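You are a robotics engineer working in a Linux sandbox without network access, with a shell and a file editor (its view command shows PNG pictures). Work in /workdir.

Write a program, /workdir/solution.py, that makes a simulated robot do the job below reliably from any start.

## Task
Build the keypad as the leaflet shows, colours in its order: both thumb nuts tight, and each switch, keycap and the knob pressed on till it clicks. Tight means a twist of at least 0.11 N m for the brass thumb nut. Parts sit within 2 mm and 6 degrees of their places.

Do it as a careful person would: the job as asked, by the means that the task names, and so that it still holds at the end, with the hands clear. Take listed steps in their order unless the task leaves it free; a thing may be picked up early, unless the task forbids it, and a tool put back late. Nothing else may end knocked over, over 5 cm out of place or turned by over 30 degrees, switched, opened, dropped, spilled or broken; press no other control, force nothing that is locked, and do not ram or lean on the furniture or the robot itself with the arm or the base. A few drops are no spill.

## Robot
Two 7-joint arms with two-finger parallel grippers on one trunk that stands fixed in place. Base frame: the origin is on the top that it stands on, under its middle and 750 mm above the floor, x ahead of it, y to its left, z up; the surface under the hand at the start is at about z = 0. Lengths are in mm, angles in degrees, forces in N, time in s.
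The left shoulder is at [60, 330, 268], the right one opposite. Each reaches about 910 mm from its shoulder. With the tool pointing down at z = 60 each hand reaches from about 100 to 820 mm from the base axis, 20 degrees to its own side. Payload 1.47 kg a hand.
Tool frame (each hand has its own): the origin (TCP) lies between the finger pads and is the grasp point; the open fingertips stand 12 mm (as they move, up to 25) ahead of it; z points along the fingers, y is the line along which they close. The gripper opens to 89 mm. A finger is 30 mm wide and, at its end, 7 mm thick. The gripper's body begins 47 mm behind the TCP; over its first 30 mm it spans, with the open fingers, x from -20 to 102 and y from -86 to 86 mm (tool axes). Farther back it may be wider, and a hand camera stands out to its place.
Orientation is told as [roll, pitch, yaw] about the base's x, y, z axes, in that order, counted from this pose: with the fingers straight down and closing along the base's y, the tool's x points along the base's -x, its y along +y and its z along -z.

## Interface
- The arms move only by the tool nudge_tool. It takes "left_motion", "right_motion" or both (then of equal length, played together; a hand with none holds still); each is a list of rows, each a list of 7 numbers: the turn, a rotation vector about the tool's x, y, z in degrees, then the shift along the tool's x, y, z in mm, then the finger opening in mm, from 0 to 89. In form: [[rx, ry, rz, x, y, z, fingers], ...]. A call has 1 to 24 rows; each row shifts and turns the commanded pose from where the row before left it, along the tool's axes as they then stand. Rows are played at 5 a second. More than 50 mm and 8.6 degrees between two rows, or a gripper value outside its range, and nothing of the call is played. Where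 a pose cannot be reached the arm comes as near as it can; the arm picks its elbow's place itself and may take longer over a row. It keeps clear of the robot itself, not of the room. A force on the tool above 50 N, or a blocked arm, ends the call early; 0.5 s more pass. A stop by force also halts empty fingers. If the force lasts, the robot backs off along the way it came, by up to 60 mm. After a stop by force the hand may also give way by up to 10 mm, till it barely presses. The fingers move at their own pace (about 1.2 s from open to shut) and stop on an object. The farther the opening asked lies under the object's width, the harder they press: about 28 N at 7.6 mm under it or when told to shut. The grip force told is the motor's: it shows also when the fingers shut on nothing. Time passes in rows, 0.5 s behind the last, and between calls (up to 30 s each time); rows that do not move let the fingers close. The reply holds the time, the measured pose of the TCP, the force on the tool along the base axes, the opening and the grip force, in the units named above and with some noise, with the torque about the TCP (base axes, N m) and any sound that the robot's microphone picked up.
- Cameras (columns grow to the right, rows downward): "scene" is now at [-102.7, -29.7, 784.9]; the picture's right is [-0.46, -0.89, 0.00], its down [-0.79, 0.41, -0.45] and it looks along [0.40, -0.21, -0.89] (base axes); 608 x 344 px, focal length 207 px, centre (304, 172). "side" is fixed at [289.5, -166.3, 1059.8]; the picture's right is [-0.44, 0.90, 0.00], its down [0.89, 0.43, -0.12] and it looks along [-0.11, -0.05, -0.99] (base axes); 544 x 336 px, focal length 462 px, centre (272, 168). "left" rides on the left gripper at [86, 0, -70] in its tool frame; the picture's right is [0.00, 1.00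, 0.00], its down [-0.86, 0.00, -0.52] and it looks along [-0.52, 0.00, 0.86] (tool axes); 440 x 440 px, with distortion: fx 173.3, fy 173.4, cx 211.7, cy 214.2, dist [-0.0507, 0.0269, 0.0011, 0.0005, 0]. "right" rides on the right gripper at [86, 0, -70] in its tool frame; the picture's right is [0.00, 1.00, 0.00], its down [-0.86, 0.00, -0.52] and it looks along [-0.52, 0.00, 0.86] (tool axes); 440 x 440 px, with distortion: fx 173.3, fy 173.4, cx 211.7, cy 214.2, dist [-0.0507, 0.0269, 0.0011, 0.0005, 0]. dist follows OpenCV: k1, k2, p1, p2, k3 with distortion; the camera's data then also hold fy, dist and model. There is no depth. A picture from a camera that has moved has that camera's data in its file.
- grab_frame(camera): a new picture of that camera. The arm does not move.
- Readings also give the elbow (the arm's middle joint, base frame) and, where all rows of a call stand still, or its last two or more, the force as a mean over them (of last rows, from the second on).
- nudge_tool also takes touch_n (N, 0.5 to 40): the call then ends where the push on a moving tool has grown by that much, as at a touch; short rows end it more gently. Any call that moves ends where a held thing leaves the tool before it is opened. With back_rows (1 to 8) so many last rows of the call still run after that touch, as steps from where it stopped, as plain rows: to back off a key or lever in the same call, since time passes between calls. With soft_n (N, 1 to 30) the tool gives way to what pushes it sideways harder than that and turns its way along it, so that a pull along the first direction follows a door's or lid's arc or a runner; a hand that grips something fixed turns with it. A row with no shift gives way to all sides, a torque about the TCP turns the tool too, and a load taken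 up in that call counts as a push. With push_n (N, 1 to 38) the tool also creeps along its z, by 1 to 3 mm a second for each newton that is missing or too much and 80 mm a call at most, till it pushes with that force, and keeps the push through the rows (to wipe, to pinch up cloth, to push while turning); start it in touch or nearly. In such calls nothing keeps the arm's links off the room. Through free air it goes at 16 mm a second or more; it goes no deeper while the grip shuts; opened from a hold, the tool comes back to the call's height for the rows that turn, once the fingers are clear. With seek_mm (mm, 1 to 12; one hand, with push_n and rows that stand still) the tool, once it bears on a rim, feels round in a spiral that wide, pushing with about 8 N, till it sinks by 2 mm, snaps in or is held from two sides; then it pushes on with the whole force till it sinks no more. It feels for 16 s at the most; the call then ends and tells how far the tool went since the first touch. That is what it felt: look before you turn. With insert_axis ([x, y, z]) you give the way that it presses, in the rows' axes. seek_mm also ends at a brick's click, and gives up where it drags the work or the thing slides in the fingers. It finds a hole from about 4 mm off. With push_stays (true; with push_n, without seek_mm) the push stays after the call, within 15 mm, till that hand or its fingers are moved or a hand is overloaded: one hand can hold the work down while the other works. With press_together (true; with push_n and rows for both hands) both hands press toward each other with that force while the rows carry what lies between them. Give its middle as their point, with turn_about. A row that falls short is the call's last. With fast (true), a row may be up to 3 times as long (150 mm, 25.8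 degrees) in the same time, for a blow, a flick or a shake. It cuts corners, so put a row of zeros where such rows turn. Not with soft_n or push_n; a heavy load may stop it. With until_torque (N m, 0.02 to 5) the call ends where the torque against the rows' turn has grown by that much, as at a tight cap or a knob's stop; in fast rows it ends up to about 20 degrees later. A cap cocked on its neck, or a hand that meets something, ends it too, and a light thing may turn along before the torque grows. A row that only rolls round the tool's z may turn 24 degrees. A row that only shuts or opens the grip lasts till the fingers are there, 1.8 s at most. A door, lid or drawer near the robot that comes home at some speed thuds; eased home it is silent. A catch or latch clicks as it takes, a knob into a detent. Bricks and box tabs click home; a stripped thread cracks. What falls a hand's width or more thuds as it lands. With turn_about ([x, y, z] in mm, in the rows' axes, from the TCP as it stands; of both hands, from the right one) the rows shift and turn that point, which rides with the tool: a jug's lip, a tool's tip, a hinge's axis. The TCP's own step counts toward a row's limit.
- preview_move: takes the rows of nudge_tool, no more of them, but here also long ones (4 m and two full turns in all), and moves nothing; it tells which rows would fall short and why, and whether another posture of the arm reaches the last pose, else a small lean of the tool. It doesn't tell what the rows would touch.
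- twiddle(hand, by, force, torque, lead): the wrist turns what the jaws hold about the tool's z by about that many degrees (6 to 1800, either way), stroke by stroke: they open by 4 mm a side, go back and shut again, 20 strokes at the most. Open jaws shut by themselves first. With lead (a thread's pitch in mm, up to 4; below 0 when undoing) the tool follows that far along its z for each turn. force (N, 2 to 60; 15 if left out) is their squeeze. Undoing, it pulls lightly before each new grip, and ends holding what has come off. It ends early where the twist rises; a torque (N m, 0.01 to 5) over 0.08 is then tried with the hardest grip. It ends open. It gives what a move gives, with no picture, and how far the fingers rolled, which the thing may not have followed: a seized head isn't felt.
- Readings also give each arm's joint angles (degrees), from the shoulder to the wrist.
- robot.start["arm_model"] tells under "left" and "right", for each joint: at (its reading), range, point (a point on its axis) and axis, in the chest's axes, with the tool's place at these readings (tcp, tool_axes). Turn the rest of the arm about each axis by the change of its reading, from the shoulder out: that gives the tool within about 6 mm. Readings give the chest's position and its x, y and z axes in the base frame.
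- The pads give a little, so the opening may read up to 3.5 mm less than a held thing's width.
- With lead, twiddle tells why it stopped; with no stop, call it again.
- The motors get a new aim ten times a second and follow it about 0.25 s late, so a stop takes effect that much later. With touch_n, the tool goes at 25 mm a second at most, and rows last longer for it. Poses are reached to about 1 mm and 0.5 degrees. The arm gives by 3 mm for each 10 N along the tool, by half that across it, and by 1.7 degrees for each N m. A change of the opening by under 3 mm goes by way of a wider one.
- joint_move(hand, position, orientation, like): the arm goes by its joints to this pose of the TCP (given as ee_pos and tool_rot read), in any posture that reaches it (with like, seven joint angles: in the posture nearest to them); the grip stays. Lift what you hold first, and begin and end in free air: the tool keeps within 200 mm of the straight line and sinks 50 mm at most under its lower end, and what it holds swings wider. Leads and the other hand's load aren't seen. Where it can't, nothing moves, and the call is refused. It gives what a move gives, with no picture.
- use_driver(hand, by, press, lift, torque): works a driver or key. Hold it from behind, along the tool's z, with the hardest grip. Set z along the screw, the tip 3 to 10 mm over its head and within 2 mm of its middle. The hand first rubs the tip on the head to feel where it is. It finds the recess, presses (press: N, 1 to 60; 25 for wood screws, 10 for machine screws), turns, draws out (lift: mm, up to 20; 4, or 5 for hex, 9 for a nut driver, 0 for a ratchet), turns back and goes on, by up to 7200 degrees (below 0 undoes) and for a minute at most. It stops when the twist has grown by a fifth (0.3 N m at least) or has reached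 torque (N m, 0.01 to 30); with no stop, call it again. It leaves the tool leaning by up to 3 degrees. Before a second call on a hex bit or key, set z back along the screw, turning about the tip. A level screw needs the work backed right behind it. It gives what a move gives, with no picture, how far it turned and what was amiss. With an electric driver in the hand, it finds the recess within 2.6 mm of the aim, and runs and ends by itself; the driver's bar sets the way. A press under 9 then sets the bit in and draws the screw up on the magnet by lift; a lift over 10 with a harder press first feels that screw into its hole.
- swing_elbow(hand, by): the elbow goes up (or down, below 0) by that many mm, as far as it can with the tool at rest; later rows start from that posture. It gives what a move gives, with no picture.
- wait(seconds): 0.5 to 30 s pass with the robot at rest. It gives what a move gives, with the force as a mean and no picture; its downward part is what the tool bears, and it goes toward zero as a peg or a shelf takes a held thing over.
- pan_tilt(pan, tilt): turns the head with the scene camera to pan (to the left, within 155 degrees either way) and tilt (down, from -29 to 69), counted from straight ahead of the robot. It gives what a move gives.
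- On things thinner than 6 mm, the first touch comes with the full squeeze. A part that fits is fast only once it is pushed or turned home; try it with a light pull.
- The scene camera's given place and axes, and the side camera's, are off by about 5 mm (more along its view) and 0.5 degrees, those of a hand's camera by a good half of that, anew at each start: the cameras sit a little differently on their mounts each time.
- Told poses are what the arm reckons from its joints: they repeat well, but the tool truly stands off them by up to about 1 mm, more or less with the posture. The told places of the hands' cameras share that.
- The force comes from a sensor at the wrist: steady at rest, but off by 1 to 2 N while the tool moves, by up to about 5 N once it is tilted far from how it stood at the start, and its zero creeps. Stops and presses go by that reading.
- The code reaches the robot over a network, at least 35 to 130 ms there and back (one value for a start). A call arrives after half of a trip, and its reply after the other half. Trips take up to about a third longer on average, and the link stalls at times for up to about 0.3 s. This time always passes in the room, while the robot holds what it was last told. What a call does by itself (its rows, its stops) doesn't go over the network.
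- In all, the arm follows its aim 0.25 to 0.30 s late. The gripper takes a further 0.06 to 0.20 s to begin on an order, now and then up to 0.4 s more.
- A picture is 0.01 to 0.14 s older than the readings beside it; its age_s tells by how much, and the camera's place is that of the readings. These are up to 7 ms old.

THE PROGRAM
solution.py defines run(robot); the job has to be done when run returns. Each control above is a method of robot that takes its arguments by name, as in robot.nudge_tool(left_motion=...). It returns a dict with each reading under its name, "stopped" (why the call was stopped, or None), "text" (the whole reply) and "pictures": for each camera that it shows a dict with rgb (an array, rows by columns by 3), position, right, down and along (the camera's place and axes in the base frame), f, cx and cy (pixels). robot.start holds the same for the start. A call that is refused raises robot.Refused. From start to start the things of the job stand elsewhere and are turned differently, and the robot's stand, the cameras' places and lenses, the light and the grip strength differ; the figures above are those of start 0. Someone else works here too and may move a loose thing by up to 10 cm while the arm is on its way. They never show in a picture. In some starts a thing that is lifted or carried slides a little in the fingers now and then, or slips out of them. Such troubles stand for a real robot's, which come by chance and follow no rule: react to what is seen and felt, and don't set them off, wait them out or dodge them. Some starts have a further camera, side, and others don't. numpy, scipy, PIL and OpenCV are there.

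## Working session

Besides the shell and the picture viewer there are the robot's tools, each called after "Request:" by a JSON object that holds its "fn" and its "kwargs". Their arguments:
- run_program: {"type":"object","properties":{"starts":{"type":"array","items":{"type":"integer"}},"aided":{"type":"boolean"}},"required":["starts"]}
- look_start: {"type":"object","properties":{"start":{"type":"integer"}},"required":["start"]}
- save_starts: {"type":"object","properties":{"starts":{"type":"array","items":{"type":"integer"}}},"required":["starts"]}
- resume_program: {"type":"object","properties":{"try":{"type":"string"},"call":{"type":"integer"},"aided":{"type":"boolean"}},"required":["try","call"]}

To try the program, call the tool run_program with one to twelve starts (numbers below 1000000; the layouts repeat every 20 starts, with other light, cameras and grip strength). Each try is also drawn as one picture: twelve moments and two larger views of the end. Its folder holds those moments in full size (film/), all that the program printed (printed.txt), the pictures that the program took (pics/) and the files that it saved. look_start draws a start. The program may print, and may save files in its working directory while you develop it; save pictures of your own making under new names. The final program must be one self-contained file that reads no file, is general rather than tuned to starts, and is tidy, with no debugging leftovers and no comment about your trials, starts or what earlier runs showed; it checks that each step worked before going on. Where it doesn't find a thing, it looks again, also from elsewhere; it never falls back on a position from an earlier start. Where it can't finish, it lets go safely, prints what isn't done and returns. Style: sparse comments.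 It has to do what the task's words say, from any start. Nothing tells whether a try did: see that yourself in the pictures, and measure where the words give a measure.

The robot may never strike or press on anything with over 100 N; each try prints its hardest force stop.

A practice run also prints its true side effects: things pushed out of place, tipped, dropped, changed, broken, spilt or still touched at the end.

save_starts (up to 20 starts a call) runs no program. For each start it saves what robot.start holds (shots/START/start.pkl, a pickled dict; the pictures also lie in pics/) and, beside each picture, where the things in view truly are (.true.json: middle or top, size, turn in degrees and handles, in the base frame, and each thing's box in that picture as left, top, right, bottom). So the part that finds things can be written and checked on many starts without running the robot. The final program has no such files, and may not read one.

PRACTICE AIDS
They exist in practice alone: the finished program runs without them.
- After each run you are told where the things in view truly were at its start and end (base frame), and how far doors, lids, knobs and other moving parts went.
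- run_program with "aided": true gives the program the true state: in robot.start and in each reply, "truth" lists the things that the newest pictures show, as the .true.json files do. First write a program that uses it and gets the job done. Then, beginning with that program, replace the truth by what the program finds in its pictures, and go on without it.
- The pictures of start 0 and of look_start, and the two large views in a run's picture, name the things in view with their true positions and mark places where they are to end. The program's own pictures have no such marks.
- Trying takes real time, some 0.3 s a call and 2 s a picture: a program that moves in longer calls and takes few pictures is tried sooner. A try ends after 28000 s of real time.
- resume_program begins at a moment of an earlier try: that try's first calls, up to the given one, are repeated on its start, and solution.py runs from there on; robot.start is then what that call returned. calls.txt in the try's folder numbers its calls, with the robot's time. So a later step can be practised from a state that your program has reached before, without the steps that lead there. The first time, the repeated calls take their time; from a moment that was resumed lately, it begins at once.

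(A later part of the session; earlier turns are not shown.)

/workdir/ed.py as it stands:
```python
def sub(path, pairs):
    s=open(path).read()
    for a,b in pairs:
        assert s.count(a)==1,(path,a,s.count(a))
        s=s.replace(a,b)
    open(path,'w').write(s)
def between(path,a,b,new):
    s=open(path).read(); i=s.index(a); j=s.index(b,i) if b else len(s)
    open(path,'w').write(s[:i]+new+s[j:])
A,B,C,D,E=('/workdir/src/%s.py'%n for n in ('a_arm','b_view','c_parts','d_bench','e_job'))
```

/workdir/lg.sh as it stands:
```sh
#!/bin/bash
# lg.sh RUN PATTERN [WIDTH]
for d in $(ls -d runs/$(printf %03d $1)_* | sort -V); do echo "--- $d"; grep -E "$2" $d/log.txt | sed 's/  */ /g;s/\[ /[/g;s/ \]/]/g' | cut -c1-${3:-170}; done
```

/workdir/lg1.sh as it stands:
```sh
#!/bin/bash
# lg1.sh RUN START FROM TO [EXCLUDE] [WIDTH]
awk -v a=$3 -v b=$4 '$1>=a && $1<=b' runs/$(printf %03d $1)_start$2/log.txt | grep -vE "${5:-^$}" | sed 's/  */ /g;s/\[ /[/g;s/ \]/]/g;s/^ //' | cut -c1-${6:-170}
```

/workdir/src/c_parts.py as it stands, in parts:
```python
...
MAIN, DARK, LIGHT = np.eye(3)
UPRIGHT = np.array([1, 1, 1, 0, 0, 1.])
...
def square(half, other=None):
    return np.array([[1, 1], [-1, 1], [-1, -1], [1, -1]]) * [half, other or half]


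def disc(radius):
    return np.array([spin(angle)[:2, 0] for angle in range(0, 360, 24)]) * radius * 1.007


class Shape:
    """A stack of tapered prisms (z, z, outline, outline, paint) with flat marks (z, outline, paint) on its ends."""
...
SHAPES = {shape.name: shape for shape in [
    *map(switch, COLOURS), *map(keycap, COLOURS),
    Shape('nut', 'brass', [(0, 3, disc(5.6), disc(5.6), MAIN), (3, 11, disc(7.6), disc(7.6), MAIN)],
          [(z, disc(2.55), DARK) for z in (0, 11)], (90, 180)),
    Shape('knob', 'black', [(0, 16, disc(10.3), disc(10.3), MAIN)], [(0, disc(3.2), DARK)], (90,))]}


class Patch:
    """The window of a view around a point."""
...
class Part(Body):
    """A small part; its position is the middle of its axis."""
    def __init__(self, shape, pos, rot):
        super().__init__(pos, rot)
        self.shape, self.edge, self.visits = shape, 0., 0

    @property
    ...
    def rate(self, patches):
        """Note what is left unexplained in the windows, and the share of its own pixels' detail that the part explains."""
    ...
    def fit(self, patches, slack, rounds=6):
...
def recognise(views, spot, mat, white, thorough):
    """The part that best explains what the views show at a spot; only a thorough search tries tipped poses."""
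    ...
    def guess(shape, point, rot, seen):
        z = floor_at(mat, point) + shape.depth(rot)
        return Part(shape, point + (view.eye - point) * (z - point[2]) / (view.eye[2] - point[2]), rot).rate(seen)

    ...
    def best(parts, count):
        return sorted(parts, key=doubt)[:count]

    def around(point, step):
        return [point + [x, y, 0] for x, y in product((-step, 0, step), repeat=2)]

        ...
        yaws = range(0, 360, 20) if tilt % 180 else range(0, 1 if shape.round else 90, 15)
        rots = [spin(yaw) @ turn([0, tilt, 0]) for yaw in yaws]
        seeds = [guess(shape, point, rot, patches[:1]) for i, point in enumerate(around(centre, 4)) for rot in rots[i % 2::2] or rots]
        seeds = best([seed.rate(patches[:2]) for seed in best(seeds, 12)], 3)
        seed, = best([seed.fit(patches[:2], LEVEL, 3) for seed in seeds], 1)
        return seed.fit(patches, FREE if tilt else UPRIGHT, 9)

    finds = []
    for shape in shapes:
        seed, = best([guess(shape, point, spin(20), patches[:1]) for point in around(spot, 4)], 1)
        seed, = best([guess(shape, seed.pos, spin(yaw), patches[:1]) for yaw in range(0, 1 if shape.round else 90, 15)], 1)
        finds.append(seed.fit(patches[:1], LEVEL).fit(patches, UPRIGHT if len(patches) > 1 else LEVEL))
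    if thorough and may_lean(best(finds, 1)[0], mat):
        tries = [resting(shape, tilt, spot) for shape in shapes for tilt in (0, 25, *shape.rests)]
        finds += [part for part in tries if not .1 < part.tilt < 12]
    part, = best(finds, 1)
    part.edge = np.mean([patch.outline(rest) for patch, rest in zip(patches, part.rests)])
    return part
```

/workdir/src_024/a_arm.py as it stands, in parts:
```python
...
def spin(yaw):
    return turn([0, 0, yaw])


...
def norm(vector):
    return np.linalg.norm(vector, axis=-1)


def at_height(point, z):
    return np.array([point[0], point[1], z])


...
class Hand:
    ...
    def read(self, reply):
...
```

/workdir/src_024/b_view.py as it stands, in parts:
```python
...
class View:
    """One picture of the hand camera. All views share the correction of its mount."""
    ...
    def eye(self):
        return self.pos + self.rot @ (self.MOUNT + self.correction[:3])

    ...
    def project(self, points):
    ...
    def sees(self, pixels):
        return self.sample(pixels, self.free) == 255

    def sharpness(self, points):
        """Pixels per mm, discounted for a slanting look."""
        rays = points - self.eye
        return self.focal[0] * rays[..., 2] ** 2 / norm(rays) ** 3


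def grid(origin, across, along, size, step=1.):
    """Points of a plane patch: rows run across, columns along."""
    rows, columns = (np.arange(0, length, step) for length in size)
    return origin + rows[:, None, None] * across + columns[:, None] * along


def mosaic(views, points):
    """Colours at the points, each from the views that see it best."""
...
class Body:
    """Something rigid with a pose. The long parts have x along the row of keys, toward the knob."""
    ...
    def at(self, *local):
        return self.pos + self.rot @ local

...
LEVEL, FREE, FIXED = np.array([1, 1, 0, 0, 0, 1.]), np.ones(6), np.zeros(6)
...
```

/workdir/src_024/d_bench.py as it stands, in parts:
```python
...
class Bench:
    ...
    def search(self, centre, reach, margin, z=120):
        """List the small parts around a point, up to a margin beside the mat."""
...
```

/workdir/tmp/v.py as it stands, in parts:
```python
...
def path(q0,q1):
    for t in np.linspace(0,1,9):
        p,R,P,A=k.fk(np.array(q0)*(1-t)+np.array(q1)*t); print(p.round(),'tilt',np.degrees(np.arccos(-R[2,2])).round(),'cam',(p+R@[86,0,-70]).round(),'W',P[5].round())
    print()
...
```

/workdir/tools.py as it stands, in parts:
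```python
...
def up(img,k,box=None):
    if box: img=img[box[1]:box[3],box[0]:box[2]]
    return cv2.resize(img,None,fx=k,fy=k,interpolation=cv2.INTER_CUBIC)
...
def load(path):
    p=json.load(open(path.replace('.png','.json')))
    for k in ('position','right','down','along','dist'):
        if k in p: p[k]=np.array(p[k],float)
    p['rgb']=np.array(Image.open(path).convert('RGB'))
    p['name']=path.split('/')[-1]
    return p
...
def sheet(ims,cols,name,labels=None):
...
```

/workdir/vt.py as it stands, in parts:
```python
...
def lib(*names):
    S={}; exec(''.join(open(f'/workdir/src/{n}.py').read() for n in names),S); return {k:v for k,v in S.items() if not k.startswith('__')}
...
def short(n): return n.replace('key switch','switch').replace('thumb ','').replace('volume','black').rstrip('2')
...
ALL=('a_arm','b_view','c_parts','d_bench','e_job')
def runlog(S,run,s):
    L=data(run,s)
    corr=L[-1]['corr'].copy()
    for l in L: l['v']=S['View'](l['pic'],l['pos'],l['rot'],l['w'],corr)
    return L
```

View /workdir/tmp/a.png

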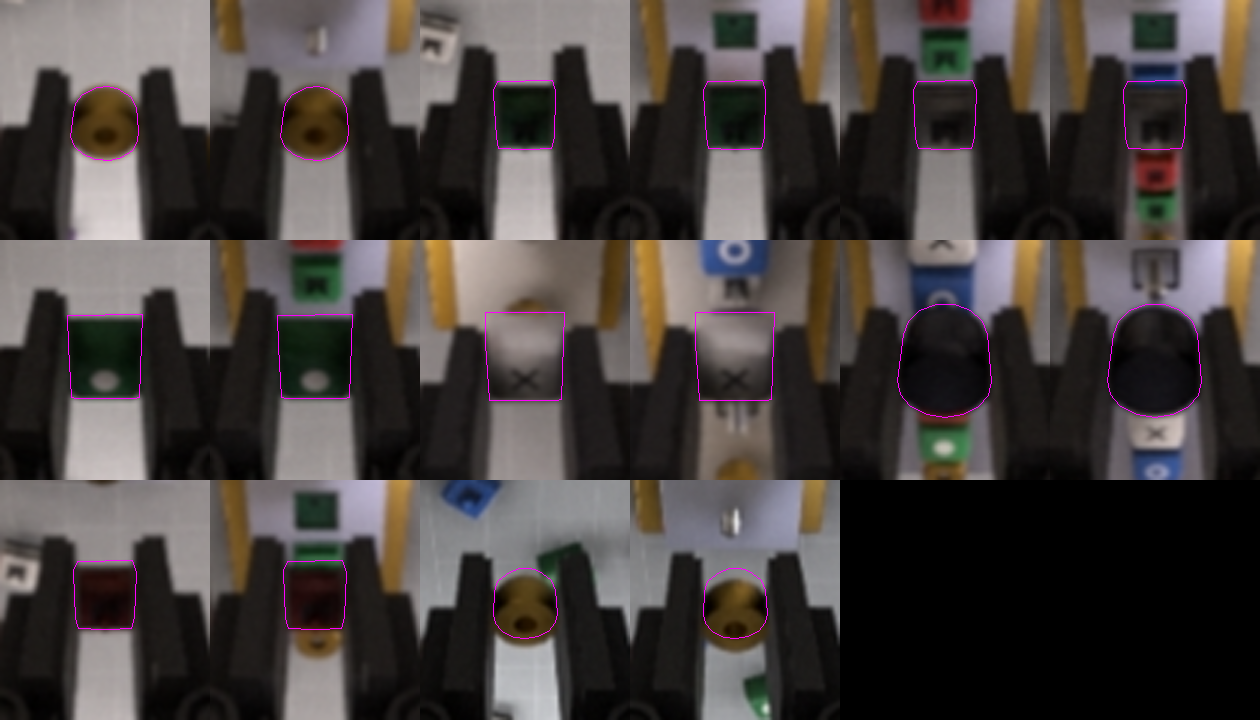

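```bash
cd /workdir; ./lg.sh 24 'pop' 150 | grep -B1 pop; awk '/== inject/{f=1} f' runs/024_start46/log.txt | sed 's/  */ /g;s/\[ /[/g;s/ \]/]/g;s/^ //' | cut -c1-150 | head -40; echo; ./lg1.sh 24 46 990 1040 zzz 150 | head -20; ./lg1.sh 24 58 80 103 zzz 170;  ./lg1.sh 24 56 938 962 zzz 170
```

```text
--- runs/024_start46
 994 #624 * nudge_tool {} [294.5, -418.5, 71.2] [0.0, 0.3, 0.1] heard: pop
1018 #642 * nudge_tool {} [294.6, -418.4, 71.2] [-0.1, -0.2, 0.1] heard: pop
1034 #654 * nudge_tool {'push_n': 17, 'soft_n': 1} [295.4, -419.0, 73.4] [-1.1, 0.6, 17.0] heard: pop
--
--- runs/024_start58
 832 #510 * nudge_tool {'soft_n': 2} [292.3, -244.0, 67.6] [0.1, 0.4, 1.1] heard: pop
986 #619 == inject
994 #624 * nudge_tool {} [294.5, -418.5, 71.2] [0.0, 0.3, 0.1] heard: pop
995 #625 release [294.6 -418.5 67.2] [-0.6 0.1 0.8] [294.63 -412.54 44.09] 179.78
1001 #630 push 4 5 [294.2 -419.2 75.2] [0.2 0.2 4.] None
1003 #631 * nudge_tool {'push_n': 12, 'soft_n': 1} [294.8, -419.2, 73.8] [-0.9, -0.1, 11.6] heard: snap
1003 #631 push 12 6 [294.8 -419.2 73.8] [-0.9 -0.1 11.6] None
1004 #632 push 1 4 [293.8 -418.9 74.4] [-0.2 0.1 0.2] None
1008 #635 push 4 5 [294.9 -419.3 74.] [-0.8 -0.2 3.9] None
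1010 #636 push 17 6 [295.1 -419.5 73.7] [-1.1 0.3 17.1] None
1011 #637 push 1 4 [292.9 -418.9 74.1] [-0.3 0.1 1.1] None
1018 #642 * nudge_tool {} [294.6, -418.4, 71.2] [-0.1, -0.2, 0.1] heard: pop
1019 #643 release [294.8 -418.2 67.4] [-1. 0.4 4.6] [294.58 -412.2 44.3] 179.6
1026 #648 push 4 5 [294.1 -419.4 75.2] [-0.9 0.3 4.8] None
1028 #649 * nudge_tool {'push_n': 12, 'soft_n': 1} [294.6, -419.3, 73.8] [-1.5, 0.7, 14.0] heard: snap
1028 #649 push 12 6 [294.6 -419.3 73.8] [-1.5 0.7 14.] None
1029 #650 push 1 4 [292.9 -418.3 74.2] [0.1 0.2 0.8] None
1032 #653 push 4 5 [294.8 -419. 74.1] [-1.1 0.3 3.4] None
1034 #654 * nudge_tool {'push_n': 17, 'soft_n': 1} [295.4, -419.0, 73.4] [-1.1, 0.6, 17.0] heard: pop
1034 #654 push 17 6 [295.4 -419. 73.4] [-1.1 0.6 17.] None
1036 #655 push 1 4 [293.5 -418.4 74.4] [0.6 -0.2 2.1] None
1044 #661 release [294.7 -418.2 67.7] [-0.2 0.1 2.4] [294.72 -412.04 44.64] 179.55
1050 #666 push 4 5 [294.9 -419.5 74.9] [-0.3 0. 3.6] None
1052 #667 push 12 6 [295.4 -419.3 73.6] [-0.8 0. 11.1] None
1053 #668 push 1 4 [294.8 -419.3 73.9] [0.1 0.3 2.] None
1057 #671 push 4 5 [295.2 -418.5 73.5] [-1.1 0. 7.5] None
1059 #672 push 17 6 [295.4 -418.7 73.2] [-0.6 0.3 17.5] None
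1060 #673 push 1 4 [293.9 -418.8 74.5] [0. 0.2 1.3] None
1067 #678 end

994 #624 * nudge_tool {} [294.5, -418.5, 71.2] [0.0, 0.3, 0.1] heard: pop
995 #625 release [294.6 -418.5 67.2] [-0.6 0.1 0.8] [294.63 -412.54 44.09] 179.78
1001 #630 push 4 5 [294.2 -419.2 75.2] [0.2 0.2 4.] None
1003 #631 * nudge_tool {'push_n': 12, 'soft_n': 1} [294.8, -419.2, 73.8] [-0.9, -0.1, 11.6] heard: snap
1003 #631 push 12 6 [294.8 -419.2 73.8] [-0.9 -0.1 11.6] None
1004 #632 push 1 4 [293.8 -418.9 74.4] [-0.2 0.1 0.2] None
1008 #635 push 4 5 [294.9 -419.3 74.] [-0.8 -0.2 3.9] None
1010 #636 push 17 6 [295.1 -419.5 73.7] [-1.1 0.3 17.1] None
1011 #637 push 1 4 [292.9 -418.9 74.1] [-0.3 0.1 1.1] None
1018 #642 * nudge_tool {} [294.6, -418.4, 71.2] [-0.1, -0.2, 0.1] heard: pop
1019 #643 release [294.8 -418.2 67.4] [-1. 0.4 4.6] [294.58 -412.2 44.3] 179.6
1026 #648 push 4 5 [294.1 -419.4 75.2] [-0.9 0.3 4.8] None
1028 #649 * nudge_tool {'push_n': 12, 'soft_n': 1} [294.6, -419.3, 73.8] [-1.5, 0.7, 14.0] heard: snap
1028 #649 push 12 6 [294.6 -419.3 73.8] [-1.5 0.7 14.] None
1029 #650 push 1 4 [292.9 -418.3 74.2] [0.1 0.2 0.8] None
1032 #653 push 4 5 [294.8 -419. 74.1] [-1.1 0.3 3.4] None
1034 #654 * nudge_tool {'push_n': 17, 'soft_n': 1} [295.4, -419.0, 73.4] [-1.1, 0.6, 17.0] heard: pop
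1034 #654 push 17 6 [295.4 -419. 73.4] [-1.1 0.6 17.] None
1036 #655 push 1 4 [293.5 -418.4 74.4] [0.6 -0.2 2.1] None
80 #46 took 11.6
84 #48 in hand [0.04 0.08 1.5] [0.01 1.24 0.46] 0.82 [293.27 -285.85 66.11] ([293.0, -286.0, 74.0], -90.0, 2)
87 #50 * nudge_tool {'touch_n': 3} [293.2, -343.9, 67.2] [0.1, 0.4, -0.5] stopped in row 6 : touch
91 #52 * nudge_tool {'touch_n': 3} [293.1, -343.3, 57.8] [0.3, 0.1, -0.3] stopped in row 11 : touch
91 #52 release [293.1 -343.3 57.8] [0.3 0.1 -0.3] [293.76 -284.84 31.37] 0.41
102 #61 measure 0.55 [293.82 -285.09 33.72] -90.76 5.05 [0.42] ([294.0, -286.0, 43.0], -91.0, 5)
102 #61 TROUBLE the circuit board: it does not lie flat on the case
939 #502 == the green keycap
941 #504 inspect 0.21 green keycap 1 green keycap [218.37 -112.12 12.] tilt 0 m 0.72 e 0.22 err [-0.63 -0.12 0.] -0.6 0
941 #504 plan 0.11 [-6. 0. 23.1] open 29.0 direct True flip True yaw -169.63
945 #507 confirm True green keycap [218.38 -112.18 12.] tilt 0 m 0.71 e 0.22 err [-0.62 -0.18 0.] -0.3 0
948 #509 * nudge_tool {'touch_n': 4} [224.1, -110.1, 40.9] [0.3, -0.4, 2.2] stopped in row 5 : touch
949 #510 TROUBLE the green keycap: the fingers did not get down to it
953 #513 inspect 0.21 green keycap 1 green keycap [218.34 -112.07 12.] tilt 0 m 0.7 e 0.23 err [-0.66 -0.07 0.] 0.1 0
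953 #513 plan 0.13 [-9. -0. 23.1] open 29.0 direct True flip True yaw -258.86
955 #515 confirm True green keycap [218.51 -111.99 12.] tilt 0 m 0.66 e 0.23 err [-0.49 0.01 0.] 0.3 0
960 #519 took 17.6
```

```bash
cd /workdir; ./lg1.sh 24 58 825 848 zzz 150; python3 - <<'E'
import re,glob,numpy as np
for d in ('runs/024_start46','runs/024_start56','runs/024_start58','runs/024_start43'):
    L=open(d+'/log.txt').read().split('\n'); out=[];cur=None
    for l in L:
        if '== ' in l: cur=[l.split('== ')[1].replace('the ','')]; out.append(cur)
        elif cur is not None and ('switch' in cur[0] or 'keycap' in cur[0] or 'knob' in cur[0]):
            m=re.search(r'push (\d+) \d+ \[\s*([\d.]+)\s+(-?[\d.]+)\s+([\d.]+)\s*\]',l)
            if m and m[1]!='1': cur.append(f'p{m[1]}:{m[4]}')
            if 'heard' in l: cur.append('<'+l.split('heard: ')[1][:12]+'>')
            if 'release' in l: cur.append('R'+re.findall(r'-?[\d.]+',l.split('release')[1])[8])
    print(d)
    for c in out:
        if len(c)>1 and c[0]!='inject': print('  ',*c)
E
```

```text
829 #508 keypad [292.76 -284.38 30.6] -89.63 0.8 True
830 #509 hold err [0.23 -0.45 0.09] 1
832 #510 * nudge_tool {'soft_n': 2} [292.3, -244.0, 67.6] [0.1, 0.4, 1.1] heard: pop
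832 #510 release [292.3 -244. 67.6] [0.1 0.4 1.1] [292.21 -237.81 44.18] 0.22
838 #515 * nudge_tool {'push_n': 4, 'soft_n': 1} [292.9, -243.6, 74.6] [-1.1, -0.4, 7.0] heard: snap
838 #515 push 4 5 [292.9 -243.6 74.6] [-1.1 -0.4 7.] None
840 #516 * nudge_tool {'push_n': 12, 'soft_n': 1} [293.1, -243.3, 73.6] [-2.0, -0.6, 14.5] heard: snap
840 #516 push 12 6 [293.1 -243.3 73.6] [-2. -0.6 14.5] None
842 #517 push 1 4 [292. -244.5 73.8] [-0.1 0.5 0.] None
844 #519 == the yellow keycap
846 #521 inspect 0.44 yellow keycap 1 yellow keycap [253.16 -50.75 12.] tilt 0 m 0.76 e 0.45 err [0.16 0.25 0.] 0.3 0
846 #521 plan 0.22 [-6. 0. 23.1] open 29.0 direct True flip True yaw -167.72
runs/024_start46
   green switch <snap> p6:58.5 R34.02
   red switch <snap> p6:58.3 R33.73
   yellow switch <snap> p6:58.8 R33.6
   blue switch <snap> p6:58.8 R33.55
   white switch R19.76 <snap> p6:58.3 R33.51
   purple switch <snap> p6:58.9 R34.11
   green keycap R44.3 p4:75.4 <snap> p12:74.
   red keycap R45.08 p4:75.3 <snap> p12:74.
   yellow keycap R44.9 p4:75.3 <snap> p12:73.9
   blue keycap R44.79 p4:75.4 <snap> p12:74.
   white keycap R45. p4:75. <snap> p12:73.9
   purple keycap R12.58 R44.99 p4:75.1 <snap> p12:73.9
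   black knob p8:67.6 <snap | stopp> p9:63.1 R39.7
runs/024_start56
   green switch <snap> p6:58.1 R33.22
   red switch <snap> p6:58.4 R33.43
   yellow switch <snap> p6:58.5 R32.98
   blue switch <snap> p6:58.1 R33.1
   white switch <snap> p6:58.1 R33.42
   purple switch <snap> p6:58.7 R33.6
   green keycap R44.6 p4:74.9 <snap> p12:73.6
   red keycap R44.41 p4:74.9 <snap> p12:73.6
   yellow keycap R12.91 R44.49 p4:74.8 <snap> p12:73.6
   blue keycap R44.53 p4:74.9 <snap> p12:73.6
   white keycap R44.61 p4:75.1 <snap> p12:73.7
   purple keycap R44.4 p4:75.3 <snap> p12:73.5
   black knob p8:64. R40.5 p4:74.4 <snap> p12:71.9
runs/024_start58
   green switch <snap> p6:58.1 R33.3
   red switch <snap> p6:57.7 R32.32
   yellow switch <snap> p6:57.8 R33.3
   blue switch <snap> p6:58.2 R33.49
   white switch <snap> p6:58.1 R33.02
   purple switch <snap> p6:58.3 R33.2
   green keycap R12.87 R44.48 p4:74.6 <snap> p12:73.5
   red keycap <pop> R44.18 <snap> p4:74.6 <snap> p12:73.6
   yellow keycap R44.49 p4:74.9 <snap> p12:73.6
   blue keycap R44.41 p4:74.8 <snap> p12:73.7
   white keycap R44.6 p4:74.7 <snap> p12:73.5
   purple keycap R44.5 p4:75. <snap> p12:73.6
   black knob <snap> p8:62.4 R39.7
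runs/024_start43
   green switch <snap> p6:58.6 R33.5
   red switch <snap> p6:58.4 R33.32
   yellow switch <snap> p6:58.9 R33.51
```

```bash
cd /workdir; cat > t26.py <<'E'
import os; os.environ['OMP_NUM_THREADS']=os.environ['OPENBLAS_NUM_THREADS']='1'
from vt import *
S=lib(*ALL); globals().update(S)
YP={40:-410,42:-310,43:-310,44:-410,45:-410,46:-510,47:-410,54:-410,56:-310,58:-410}
import sys
H=[]
for run,s,yp in [(24,s,y) for s,y in YP.items()]+[(22,2,-310),(22,4,-410),(22,19,-410)]:
    L=runlog(S,run,s); G=[]; prev=False
    for l in L:
        on=l['tag'].endswith('bring') and bool(l['held'])
        if on and not prev: G.append([])
        if on: G[-1].append(l)
        prev=on
    for g in G:
        l=g[-1]; at=l['pos']+l['rot']@l['held'][0]; T=[t for t in l['truth'] if short(t['name'])==l['held'][2]]
        err=min([(t['centre']-at)@l['rot'] for t in T],key=norm,default=np.zeros(3))
        H.append(dict(id=(run,s,round(l['clock'])),held=l['held'],views=[(m['pic'],m['pos'],m['rot'],m['w'],m['v'].correction) for m in g],err=err,my=yp+125))
pickle.dump(H,open('tmp/held.pkl','wb')); print(len(H))
E
python3 t26.py; cat > t27.py <<'E'
import os; os.environ['OMP_NUM_THREADS']=os.environ['OPENBLAS_NUM_THREADS']='1'
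from vt import *
S=lib(*ALL); globals().update(S)
H=pickle.load(open('tmp/held.pkl','rb')); R=[]
for h in H:
    V=[View(*v) for v in h['views']]; mat=Body([250.9,h['my'],6],spin(-90)); pos,rot,name=h['held']; sh=SHAPES[name]
    P=[Patch(v,v.pos+v.rot@pos,mat,22) for v in V]; X=np.arange(-9,9.1,.5)
    c=np.array([[Part(sh,p.view.pos+p.view.rot@(pos+[x,0,0]),p.view.rot@rot).rate([p]).cost for p in P] for x in X])
    e=h['err'][0]+h['err'][2]*.9
    R.append((h['id'],name,round(e,1),X[c.sum(1).argmin()],X[c.argmin(0)]))
for r in R:
    if abs(r[3])>1 or abs(r[2])>1.5 or abs(r[4]).max()>1.5: print(*r)
d=np.array([[r[2],r[3]] for r in R]); print(len(R),np.median(d,0),np.percentile(abs(d[:,1]),[50,90]))
E
time python3 t27.py
```

```text
61
(24, 40, 360) brass nut -3.9 -3.5 [-2.5 -4. ]
(24, 40, 477) brass nut -0.0 -0.5 [ 9.  -0.5]
(24, 42, 416) brass nut -0.5 -0.5 [9. 0.]
(24, 43, 432) brass nut -0.2 -1.0 [ 9. -1.]
(24, 45, 291) brass nut 2.1 1.0 [1. 1.]
(24, 46, 552) green switch 1.8 1.0 [0.5 1. ]
(24, 46, 604) yellow switch 1.6 0.5 [0.5 0.5]
(24, 46, 729) purple switch 1.7 0.5 [2. 0.]
(24, 46, 849) blue keycap 2.1 0.0 [0.5 0. ]
(24, 46, 880) white keycap 0.9 1.5 [1.5 1. ]
(24, 47, 454) brass nut -1.5 -1.5 [-1.  -1.5]
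(24, 56, 443) brass nut 0.6 0.0 [9.  0.5]
(24, 56, 681) blue switch -1.1 -1.5 [-0.5 -2. ]
(24, 56, 1059) yellow keycap 0.5 -0.5 [-1.  4.]
(24, 56, 1090) blue keycap -0.2 -1.5 [-2.  -1.5]
(24, 56, 1123) white keycap 0.3 1.0 [1.  3.5]
(24, 58, 474) brass nut -0.1 0.0 [9. 0.]
(24, 58, 638) red switch -0.5 -1.5 [-1.  -1.5]
(24, 58, 664) yellow switch -0.9 -0.5 [-0.5 -6.5]
(24, 58, 690) blue switch 0.3 -1.5 [ 0.5 -2. ]
(24, 58, 719) white switch -0.2 -1.0 [ 0. -2.]
(24, 58, 918) white keycap 0.2 -1.0 [-1. -2.]
61 [ 0.2 -0.5] [0.5 1.5]
real	0m7.622s
user	0m7.532s
sys	0m0.084s
```

```bash
cd /workdir; cat > t28.py <<'E'
import os; os.environ['OMP_NUM_THREADS']=os.environ['OPENBLAS_NUM_THREADS']='1'
from vt import *
import multiprocessing as mp
cv2.setNumThreads(1)
S=lib(*ALL); globals().update(S)
YP={40:-410,42:-310,43:-310,44:-410,45:-410,46:-510,47:-410,54:-410,56:-310,58:-410}
if not os.path.exists('tmp/junk2.pkl'):
    R=pickle.load(open('/workdir/tmp/spots0.pkl','rb'))+pickle.load(open('/workdir/tmp/spots1.pkl','rb')); J=pickle.load(open('tmp/junk.pkl','rb'))
    for s,yp in YP.items():
        L=runlog(S,24,s); mat=Body([250.9,yp+125,6],spin(-90)); seen=[]
        white=np.median(mosaic([l['v'] for l in L[:10]],grid(mat.at(-320,-80,0),*mat.rot.T[:2],(640,160),4)),(0,1)); white/=white.mean()
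        G=[l for l in L if 'search' in l['tag'] or 'inspect' in l['tag']]
        for r in R:
            if r['s']==s and not r['real'] and r['e']-np.percentile(r['ring'],75)>.09 and r['credit']<.6 and not any(norm(r['sp']-q)<10 for q in seen):
                seen.append(r['sp']); g=sorted([l for l in G if l['v'].sees(l['v'].project(r['sp'][None]))[0]],key=lambda l:-l['v'].sharpness(r['sp']))[:2]
                J.append(dict(id=(s,),views=[(m['pic'],m['pos'],m['rot'],m['w'],m['v'].correction) for m in g],my=yp+125,white=white,spot=r['sp']))
    pickle.dump(J,open('tmp/junk2.pkl','wb'))
J=pickle.load(open('tmp/junk2.pkl','rb'))
def one(i):
    c=J[i]; V=[View(*v) for v in c['views']]; mat=Body([250.9,c['my'],6],spin(-90))
    p=recognise(V,c['spot'],mat,c['white'],True)
    return p and (round(float(p.credit),2),*c['id'],c['spot'][:2].astype(int).tolist(),p.shape.name,round(p.tilt),'m',round(float(p.match),2),'e',round(float(p.edge),2))
with mp.Pool(2) as P: R=sorted([r for r in P.map(one,range(len(J)),1) if r],key=lambda r:-r[0])
for r in R[:22]: print(*r)
print(len(R))
E
time python3 t28.py
```

```text
0.81 54 [287, -587] black knob 0 m 0.81 e 0.63
0.66 56 [200, -266] yellow switch 106 m 0.66 e 0.21
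0.58 24 45 552 [200, -201] brass nut 90 m 0.71 e 0.17
0.55 46 [204, -465] yellow switch 114 m 0.67 e 0.16
0.5 42 [202, -101] brass nut 82 m 0.66 e 0.15
0.5 43 [200, -266] brass nut 89 m 0.6 e 0.17
0.49 58 [199, -365] yellow switch 108 m 0.63 e 0.15
0.47 44 [205, -201] brass nut 90 m 0.59 e 0.16
0.46 45 [201, -201] brass nut 91 m 0.67 e 0.14
0.44 42 [203, -16] white switch 101 m 0.62 e 0.14
0.44 56 [202, -15] brass nut 89 m 0.63 e 0.14
0.43 47 [203, -448] white switch 98 m 0.61 e 0.14
0.43 54 [204, -201] brass nut 90 m 0.62 e 0.14
0.4 24 45 397 [199, -113] brass nut 80 m 0.63 e 0.13
0.4 40 [198, -366] yellow switch 107 m 0.63 e 0.13
0.4 44 [198, -365] yellow switch 107 m 0.66 e 0.12
0.39 47 [198, -366] brass nut 96 m 0.73 e 0.11
0.37 40 [202, -202] brass nut 90 m 0.59 e 0.13
0.37 40 [202, -117] brass nut 90 m 0.71 e 0.1
0.37 42 [198, -351] yellow switch 110 m 0.57 e 0.13
0.36 54 [208, -449] brass nut 92 m 0.69 e 0.1
0.35 45 [202, -116] brass nut 82 m 0.63 e 0.11
67
real	2m57.155s
user	5m40.885s
sys	0m0.988s
```

```bash
cd /workdir; cat > t29.py <<'E'
from vt import *
S=lib(*ALL); globals().update(S)
J=pickle.load(open('tmp/junk2.pkl','rb')); ims=[]
for c in [c for c in J if abs(c['spot'][0]-201)<8][:30:2]+[c for c in J if c['id'][-1]==539]:
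    V=[View(*v) for v in c['views']]; o=at_height(c['spot'],16)-[35,20,0]; o[0]=165
    im=up(mosaic(V[:1],grid(o,*np.eye(3)[:2],(70,40),.5)),2); im[::40,:6]=255; im[:6,::40]=255; ims.append(im)
sheet(ims,8,'a')
E
python3 t29.py
```

```text
(no output)
```

View /workdir/tmp/a.png

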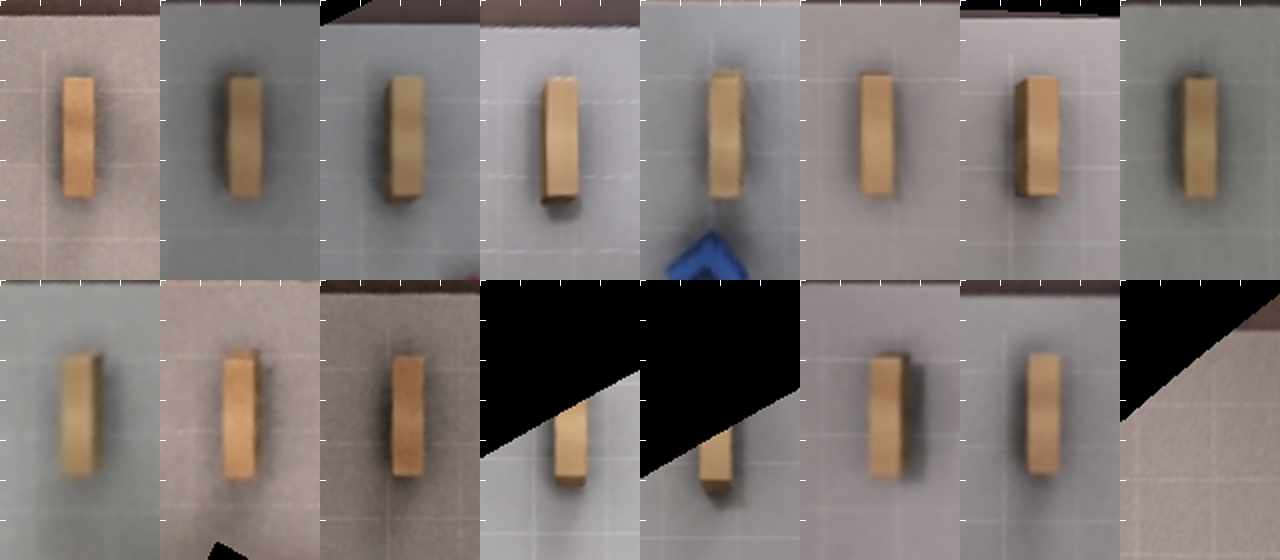

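```bash
cd /workdir; python3 - <<'E'
from ed import *
sub(C,[("""    Shape('knob', 'black', [(0, 16, disc(10.3), disc(10.3), MAIN)], [(0, disc(3.2), DARK)], (90,))]}
""","""    Shape('knob', 'black', [(0, 16, disc(10.3), disc(10.3), MAIN)], [(0, disc(3.2), DARK)], (90,))]}
BLOCK = Shape('block', 'wooden', [(0, 10, square(15, 4), square(15, 4), MAIN)], [], ())
"""),
("""        self.shape, self.edge, self.visits = shape, 0., 0
""","""        self.shape, self.edge, self.contrast, self.visits = shape, 0., 0., 0
"""),
("""    for shape in shapes:
        seed, = best([guess(shape, point, spin(20), patches[:1]) for point in around(spot, 4)], 1)
        seed, = best([guess(shape, seed.pos, spin(yaw), patches[:1]) for yaw in range(0, 1 if shape.round else 90, 15)], 1)
        finds.append(seed.fit(patches[:1], LEVEL).fit(patches, UPRIGHT if len(patches) > 1 else LEVEL))
""","""    for shape in shapes:
        seed, = best([guess(shape, point, spin(20), patches[:1]) for point in around(spot, 4)], 1)
        seed, = best([guess(shape, seed.pos, spin(yaw), patches[:1]) for yaw in range(0, 1 if shape.round else 90, 15)], 1)
        finds.append(seed.fit(patches[:1], LEVEL).fit(patches, UPRIGHT if len(patches) > 1 else LEVEL))
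    if colour in (None, 'yellow', 'red'):
        seed, = best([guess(BLOCK, point, spin(mat.yaw + 90), patches[:1]) for point in around(spot, 4)], 1)
        if seed.fit(patches, LEVEL).match > .55:
            finds.append(seed)
""")])
E
sed -i 's/R\[:22\]/[r for r in R if "wooden block" not in r][:14]/; s/^print(len(R))/print(len(R),sorted(r[-3] for r in R if "wooden block" in r))/' t28.py; time python3 t28.py
python3 - <<'E'
from vt import *
S=lib(*ALL); globals().update(S)
L=runlog(S,24,45); G=[l for l in L if 532<=l['clock']<=543]; c=np.array([330,-282,12.])
print([(l['pos'].round(),l['clock']) for l in G])
sheet([up(cv2.getRectSubPix(l['v'].rgb,(120,120),tuple(map(float,l['v'].project(c)))),3) for l in G],3,'a')
E
```

```text
Traceback (most recent call last):
  File "/workdir/t28.py", line 5, in <module>
    S=lib(*ALL); globals().update(S)
  File "/workdir/vt.py", line 4, in lib
    S={}; exec(''.join(open(f'/workdir/src/{n}.py').read() for n in names),S); return {k:v for k,v in S.items() if not k.startswith('__')}
          ~~~~^^^^^^^^^^^^^^^^^^^^^^^^^^^^^^^^^^^^^^^^^^^^^^^^^^^^^^^^^^^^^^^
  File "<string>", line 658, in <module>
  File "<string>", line 628, in __init__
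numpy._core._exceptions._UFuncOutputCastingError: Cannot cast ufunc 'divide' output from dtype('float64') to dtype('int64') with casting rule 'same_kind'

real	0m0.387s
user	0m0.325s
sys	0m0.056s
Traceback (most recent call last):
  File "<stdin>", line 2, in <module>
  File "/workdir/vt.py", line 4, in lib
    S={}; exec(''.join(open(f'/workdir/src/{n}.py').read() for n in names),S); return {k:v for k,v in S.items() if not k.startswith('__')}
          ~~~~^^^^^^^^^^^^^^^^^^^^^^^^^^^^^^^^^^^^^^^^^^^^^^^^^^^^^^^^^^^^^^^
  File "<string>", line 658, in <module>
  File "<string>", line 628, in __init__
numpy._core._exceptions._UFuncOutputCastingError: Cannot cast ufunc 'divide' output from dtype('float64') to dtype('int64') with casting rule 'same_kind'
```

View /workdir/tmp/a.png

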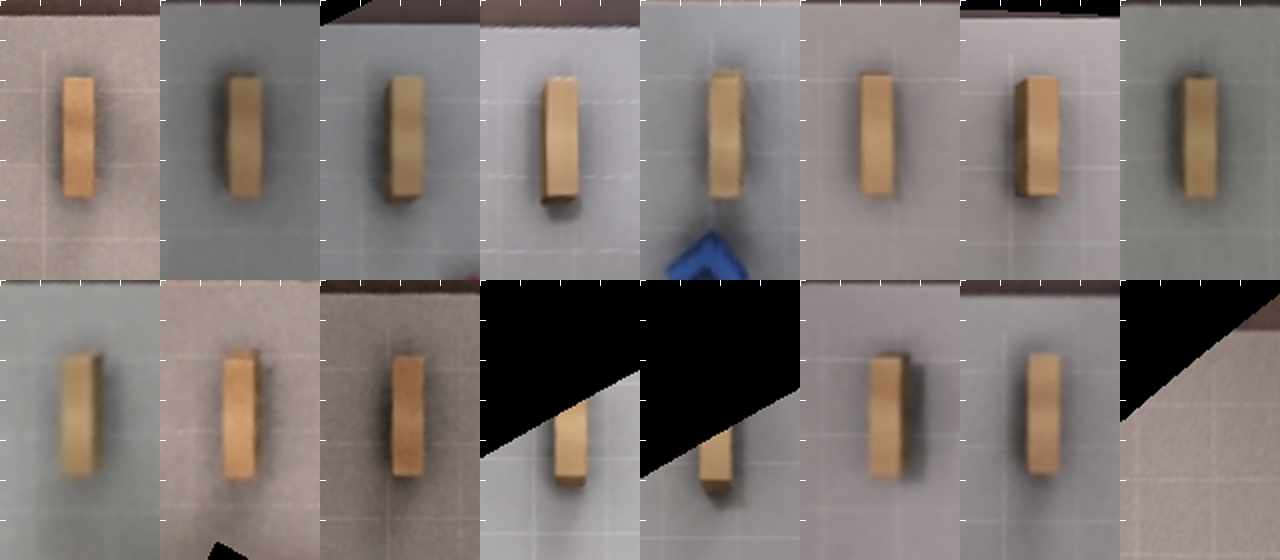

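```bash
cd /workdir; sed -i 's/square(15, 4), square(15, 4)/square(15., 4), square(15., 4)/' src/c_parts.py; time python3 t28.py
python3 - <<'E'
from vt import *
S=lib(*ALL); globals().update(S)
L=runlog(S,24,45); G=[l for l in L if 532<=l['clock']<=543]; c=np.array([330,-282,12.])
print([(l['pos'].round(),l['clock']) for l in G])
sheet([up(cv2.getRectSubPix(l['v'].rgb,(120,120),tuple(map(float,l['v'].project(c)))),3) for l in G],3,'a')
E
```

```text
0.81 54 [287, -587] black knob 0 m 0.81 e 0.63
0.66 56 [200, -266] yellow switch 106 m 0.66 e 0.21
0.37 40 [202, -117] brass nut 90 m 0.71 e 0.1
0.36 54 [208, -449] brass nut 92 m 0.69 e 0.1
0.33 43 [342, 168] white switch 127 m 0.56 e 0.12
0.33 56 [199, -350] white switch 100 m 0.63 e 0.11
0.31 42 [200, -267] brass nut 46 m 0.5 e 0.12
0.3 43 [340, -140] white switch 78 m 0.61 e 0.1
0.29 44 [205, -449] brass nut 90 m 0.71 e 0.08
0.28 46 [200, -216] white keycap 95 m 0.51 e 0.11
0.25 42 [340, -137] white switch 79 m 0.55 e 0.09
0.22 46 [342, -33] white switch 13 m 0.5 e 0.09
0.18 54 [198, -366] brass nut 174 m 0.58 e 0.06
0.12 56 [60, -1] white keycap 0 m 0.49 e 0.05
67 [0.58, 0.59, 0.62, 0.62, 0.62, 0.63, 0.64, 0.64, 0.64, 0.64, 0.65, 0.66, 0.66, 0.66, 0.67, 0.67, 0.68, 0.68, 0.68, 0.69, 0.69, 0.69, 0.7, 0.7, 0.7, 0.72, 0.73, 0.74, 0.75, 0.76, 0.76, 0.76, 0.77, 0.78, 0.81, 0.83, 0.84, 0.88, 0.88]
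[(array([ 336., -196.,   90.]), 538.7), (array([ 248., -286.,   75.]), 541.7)]
real	2m24.744s
user	4m44.622s
sys	0m0.263s
```

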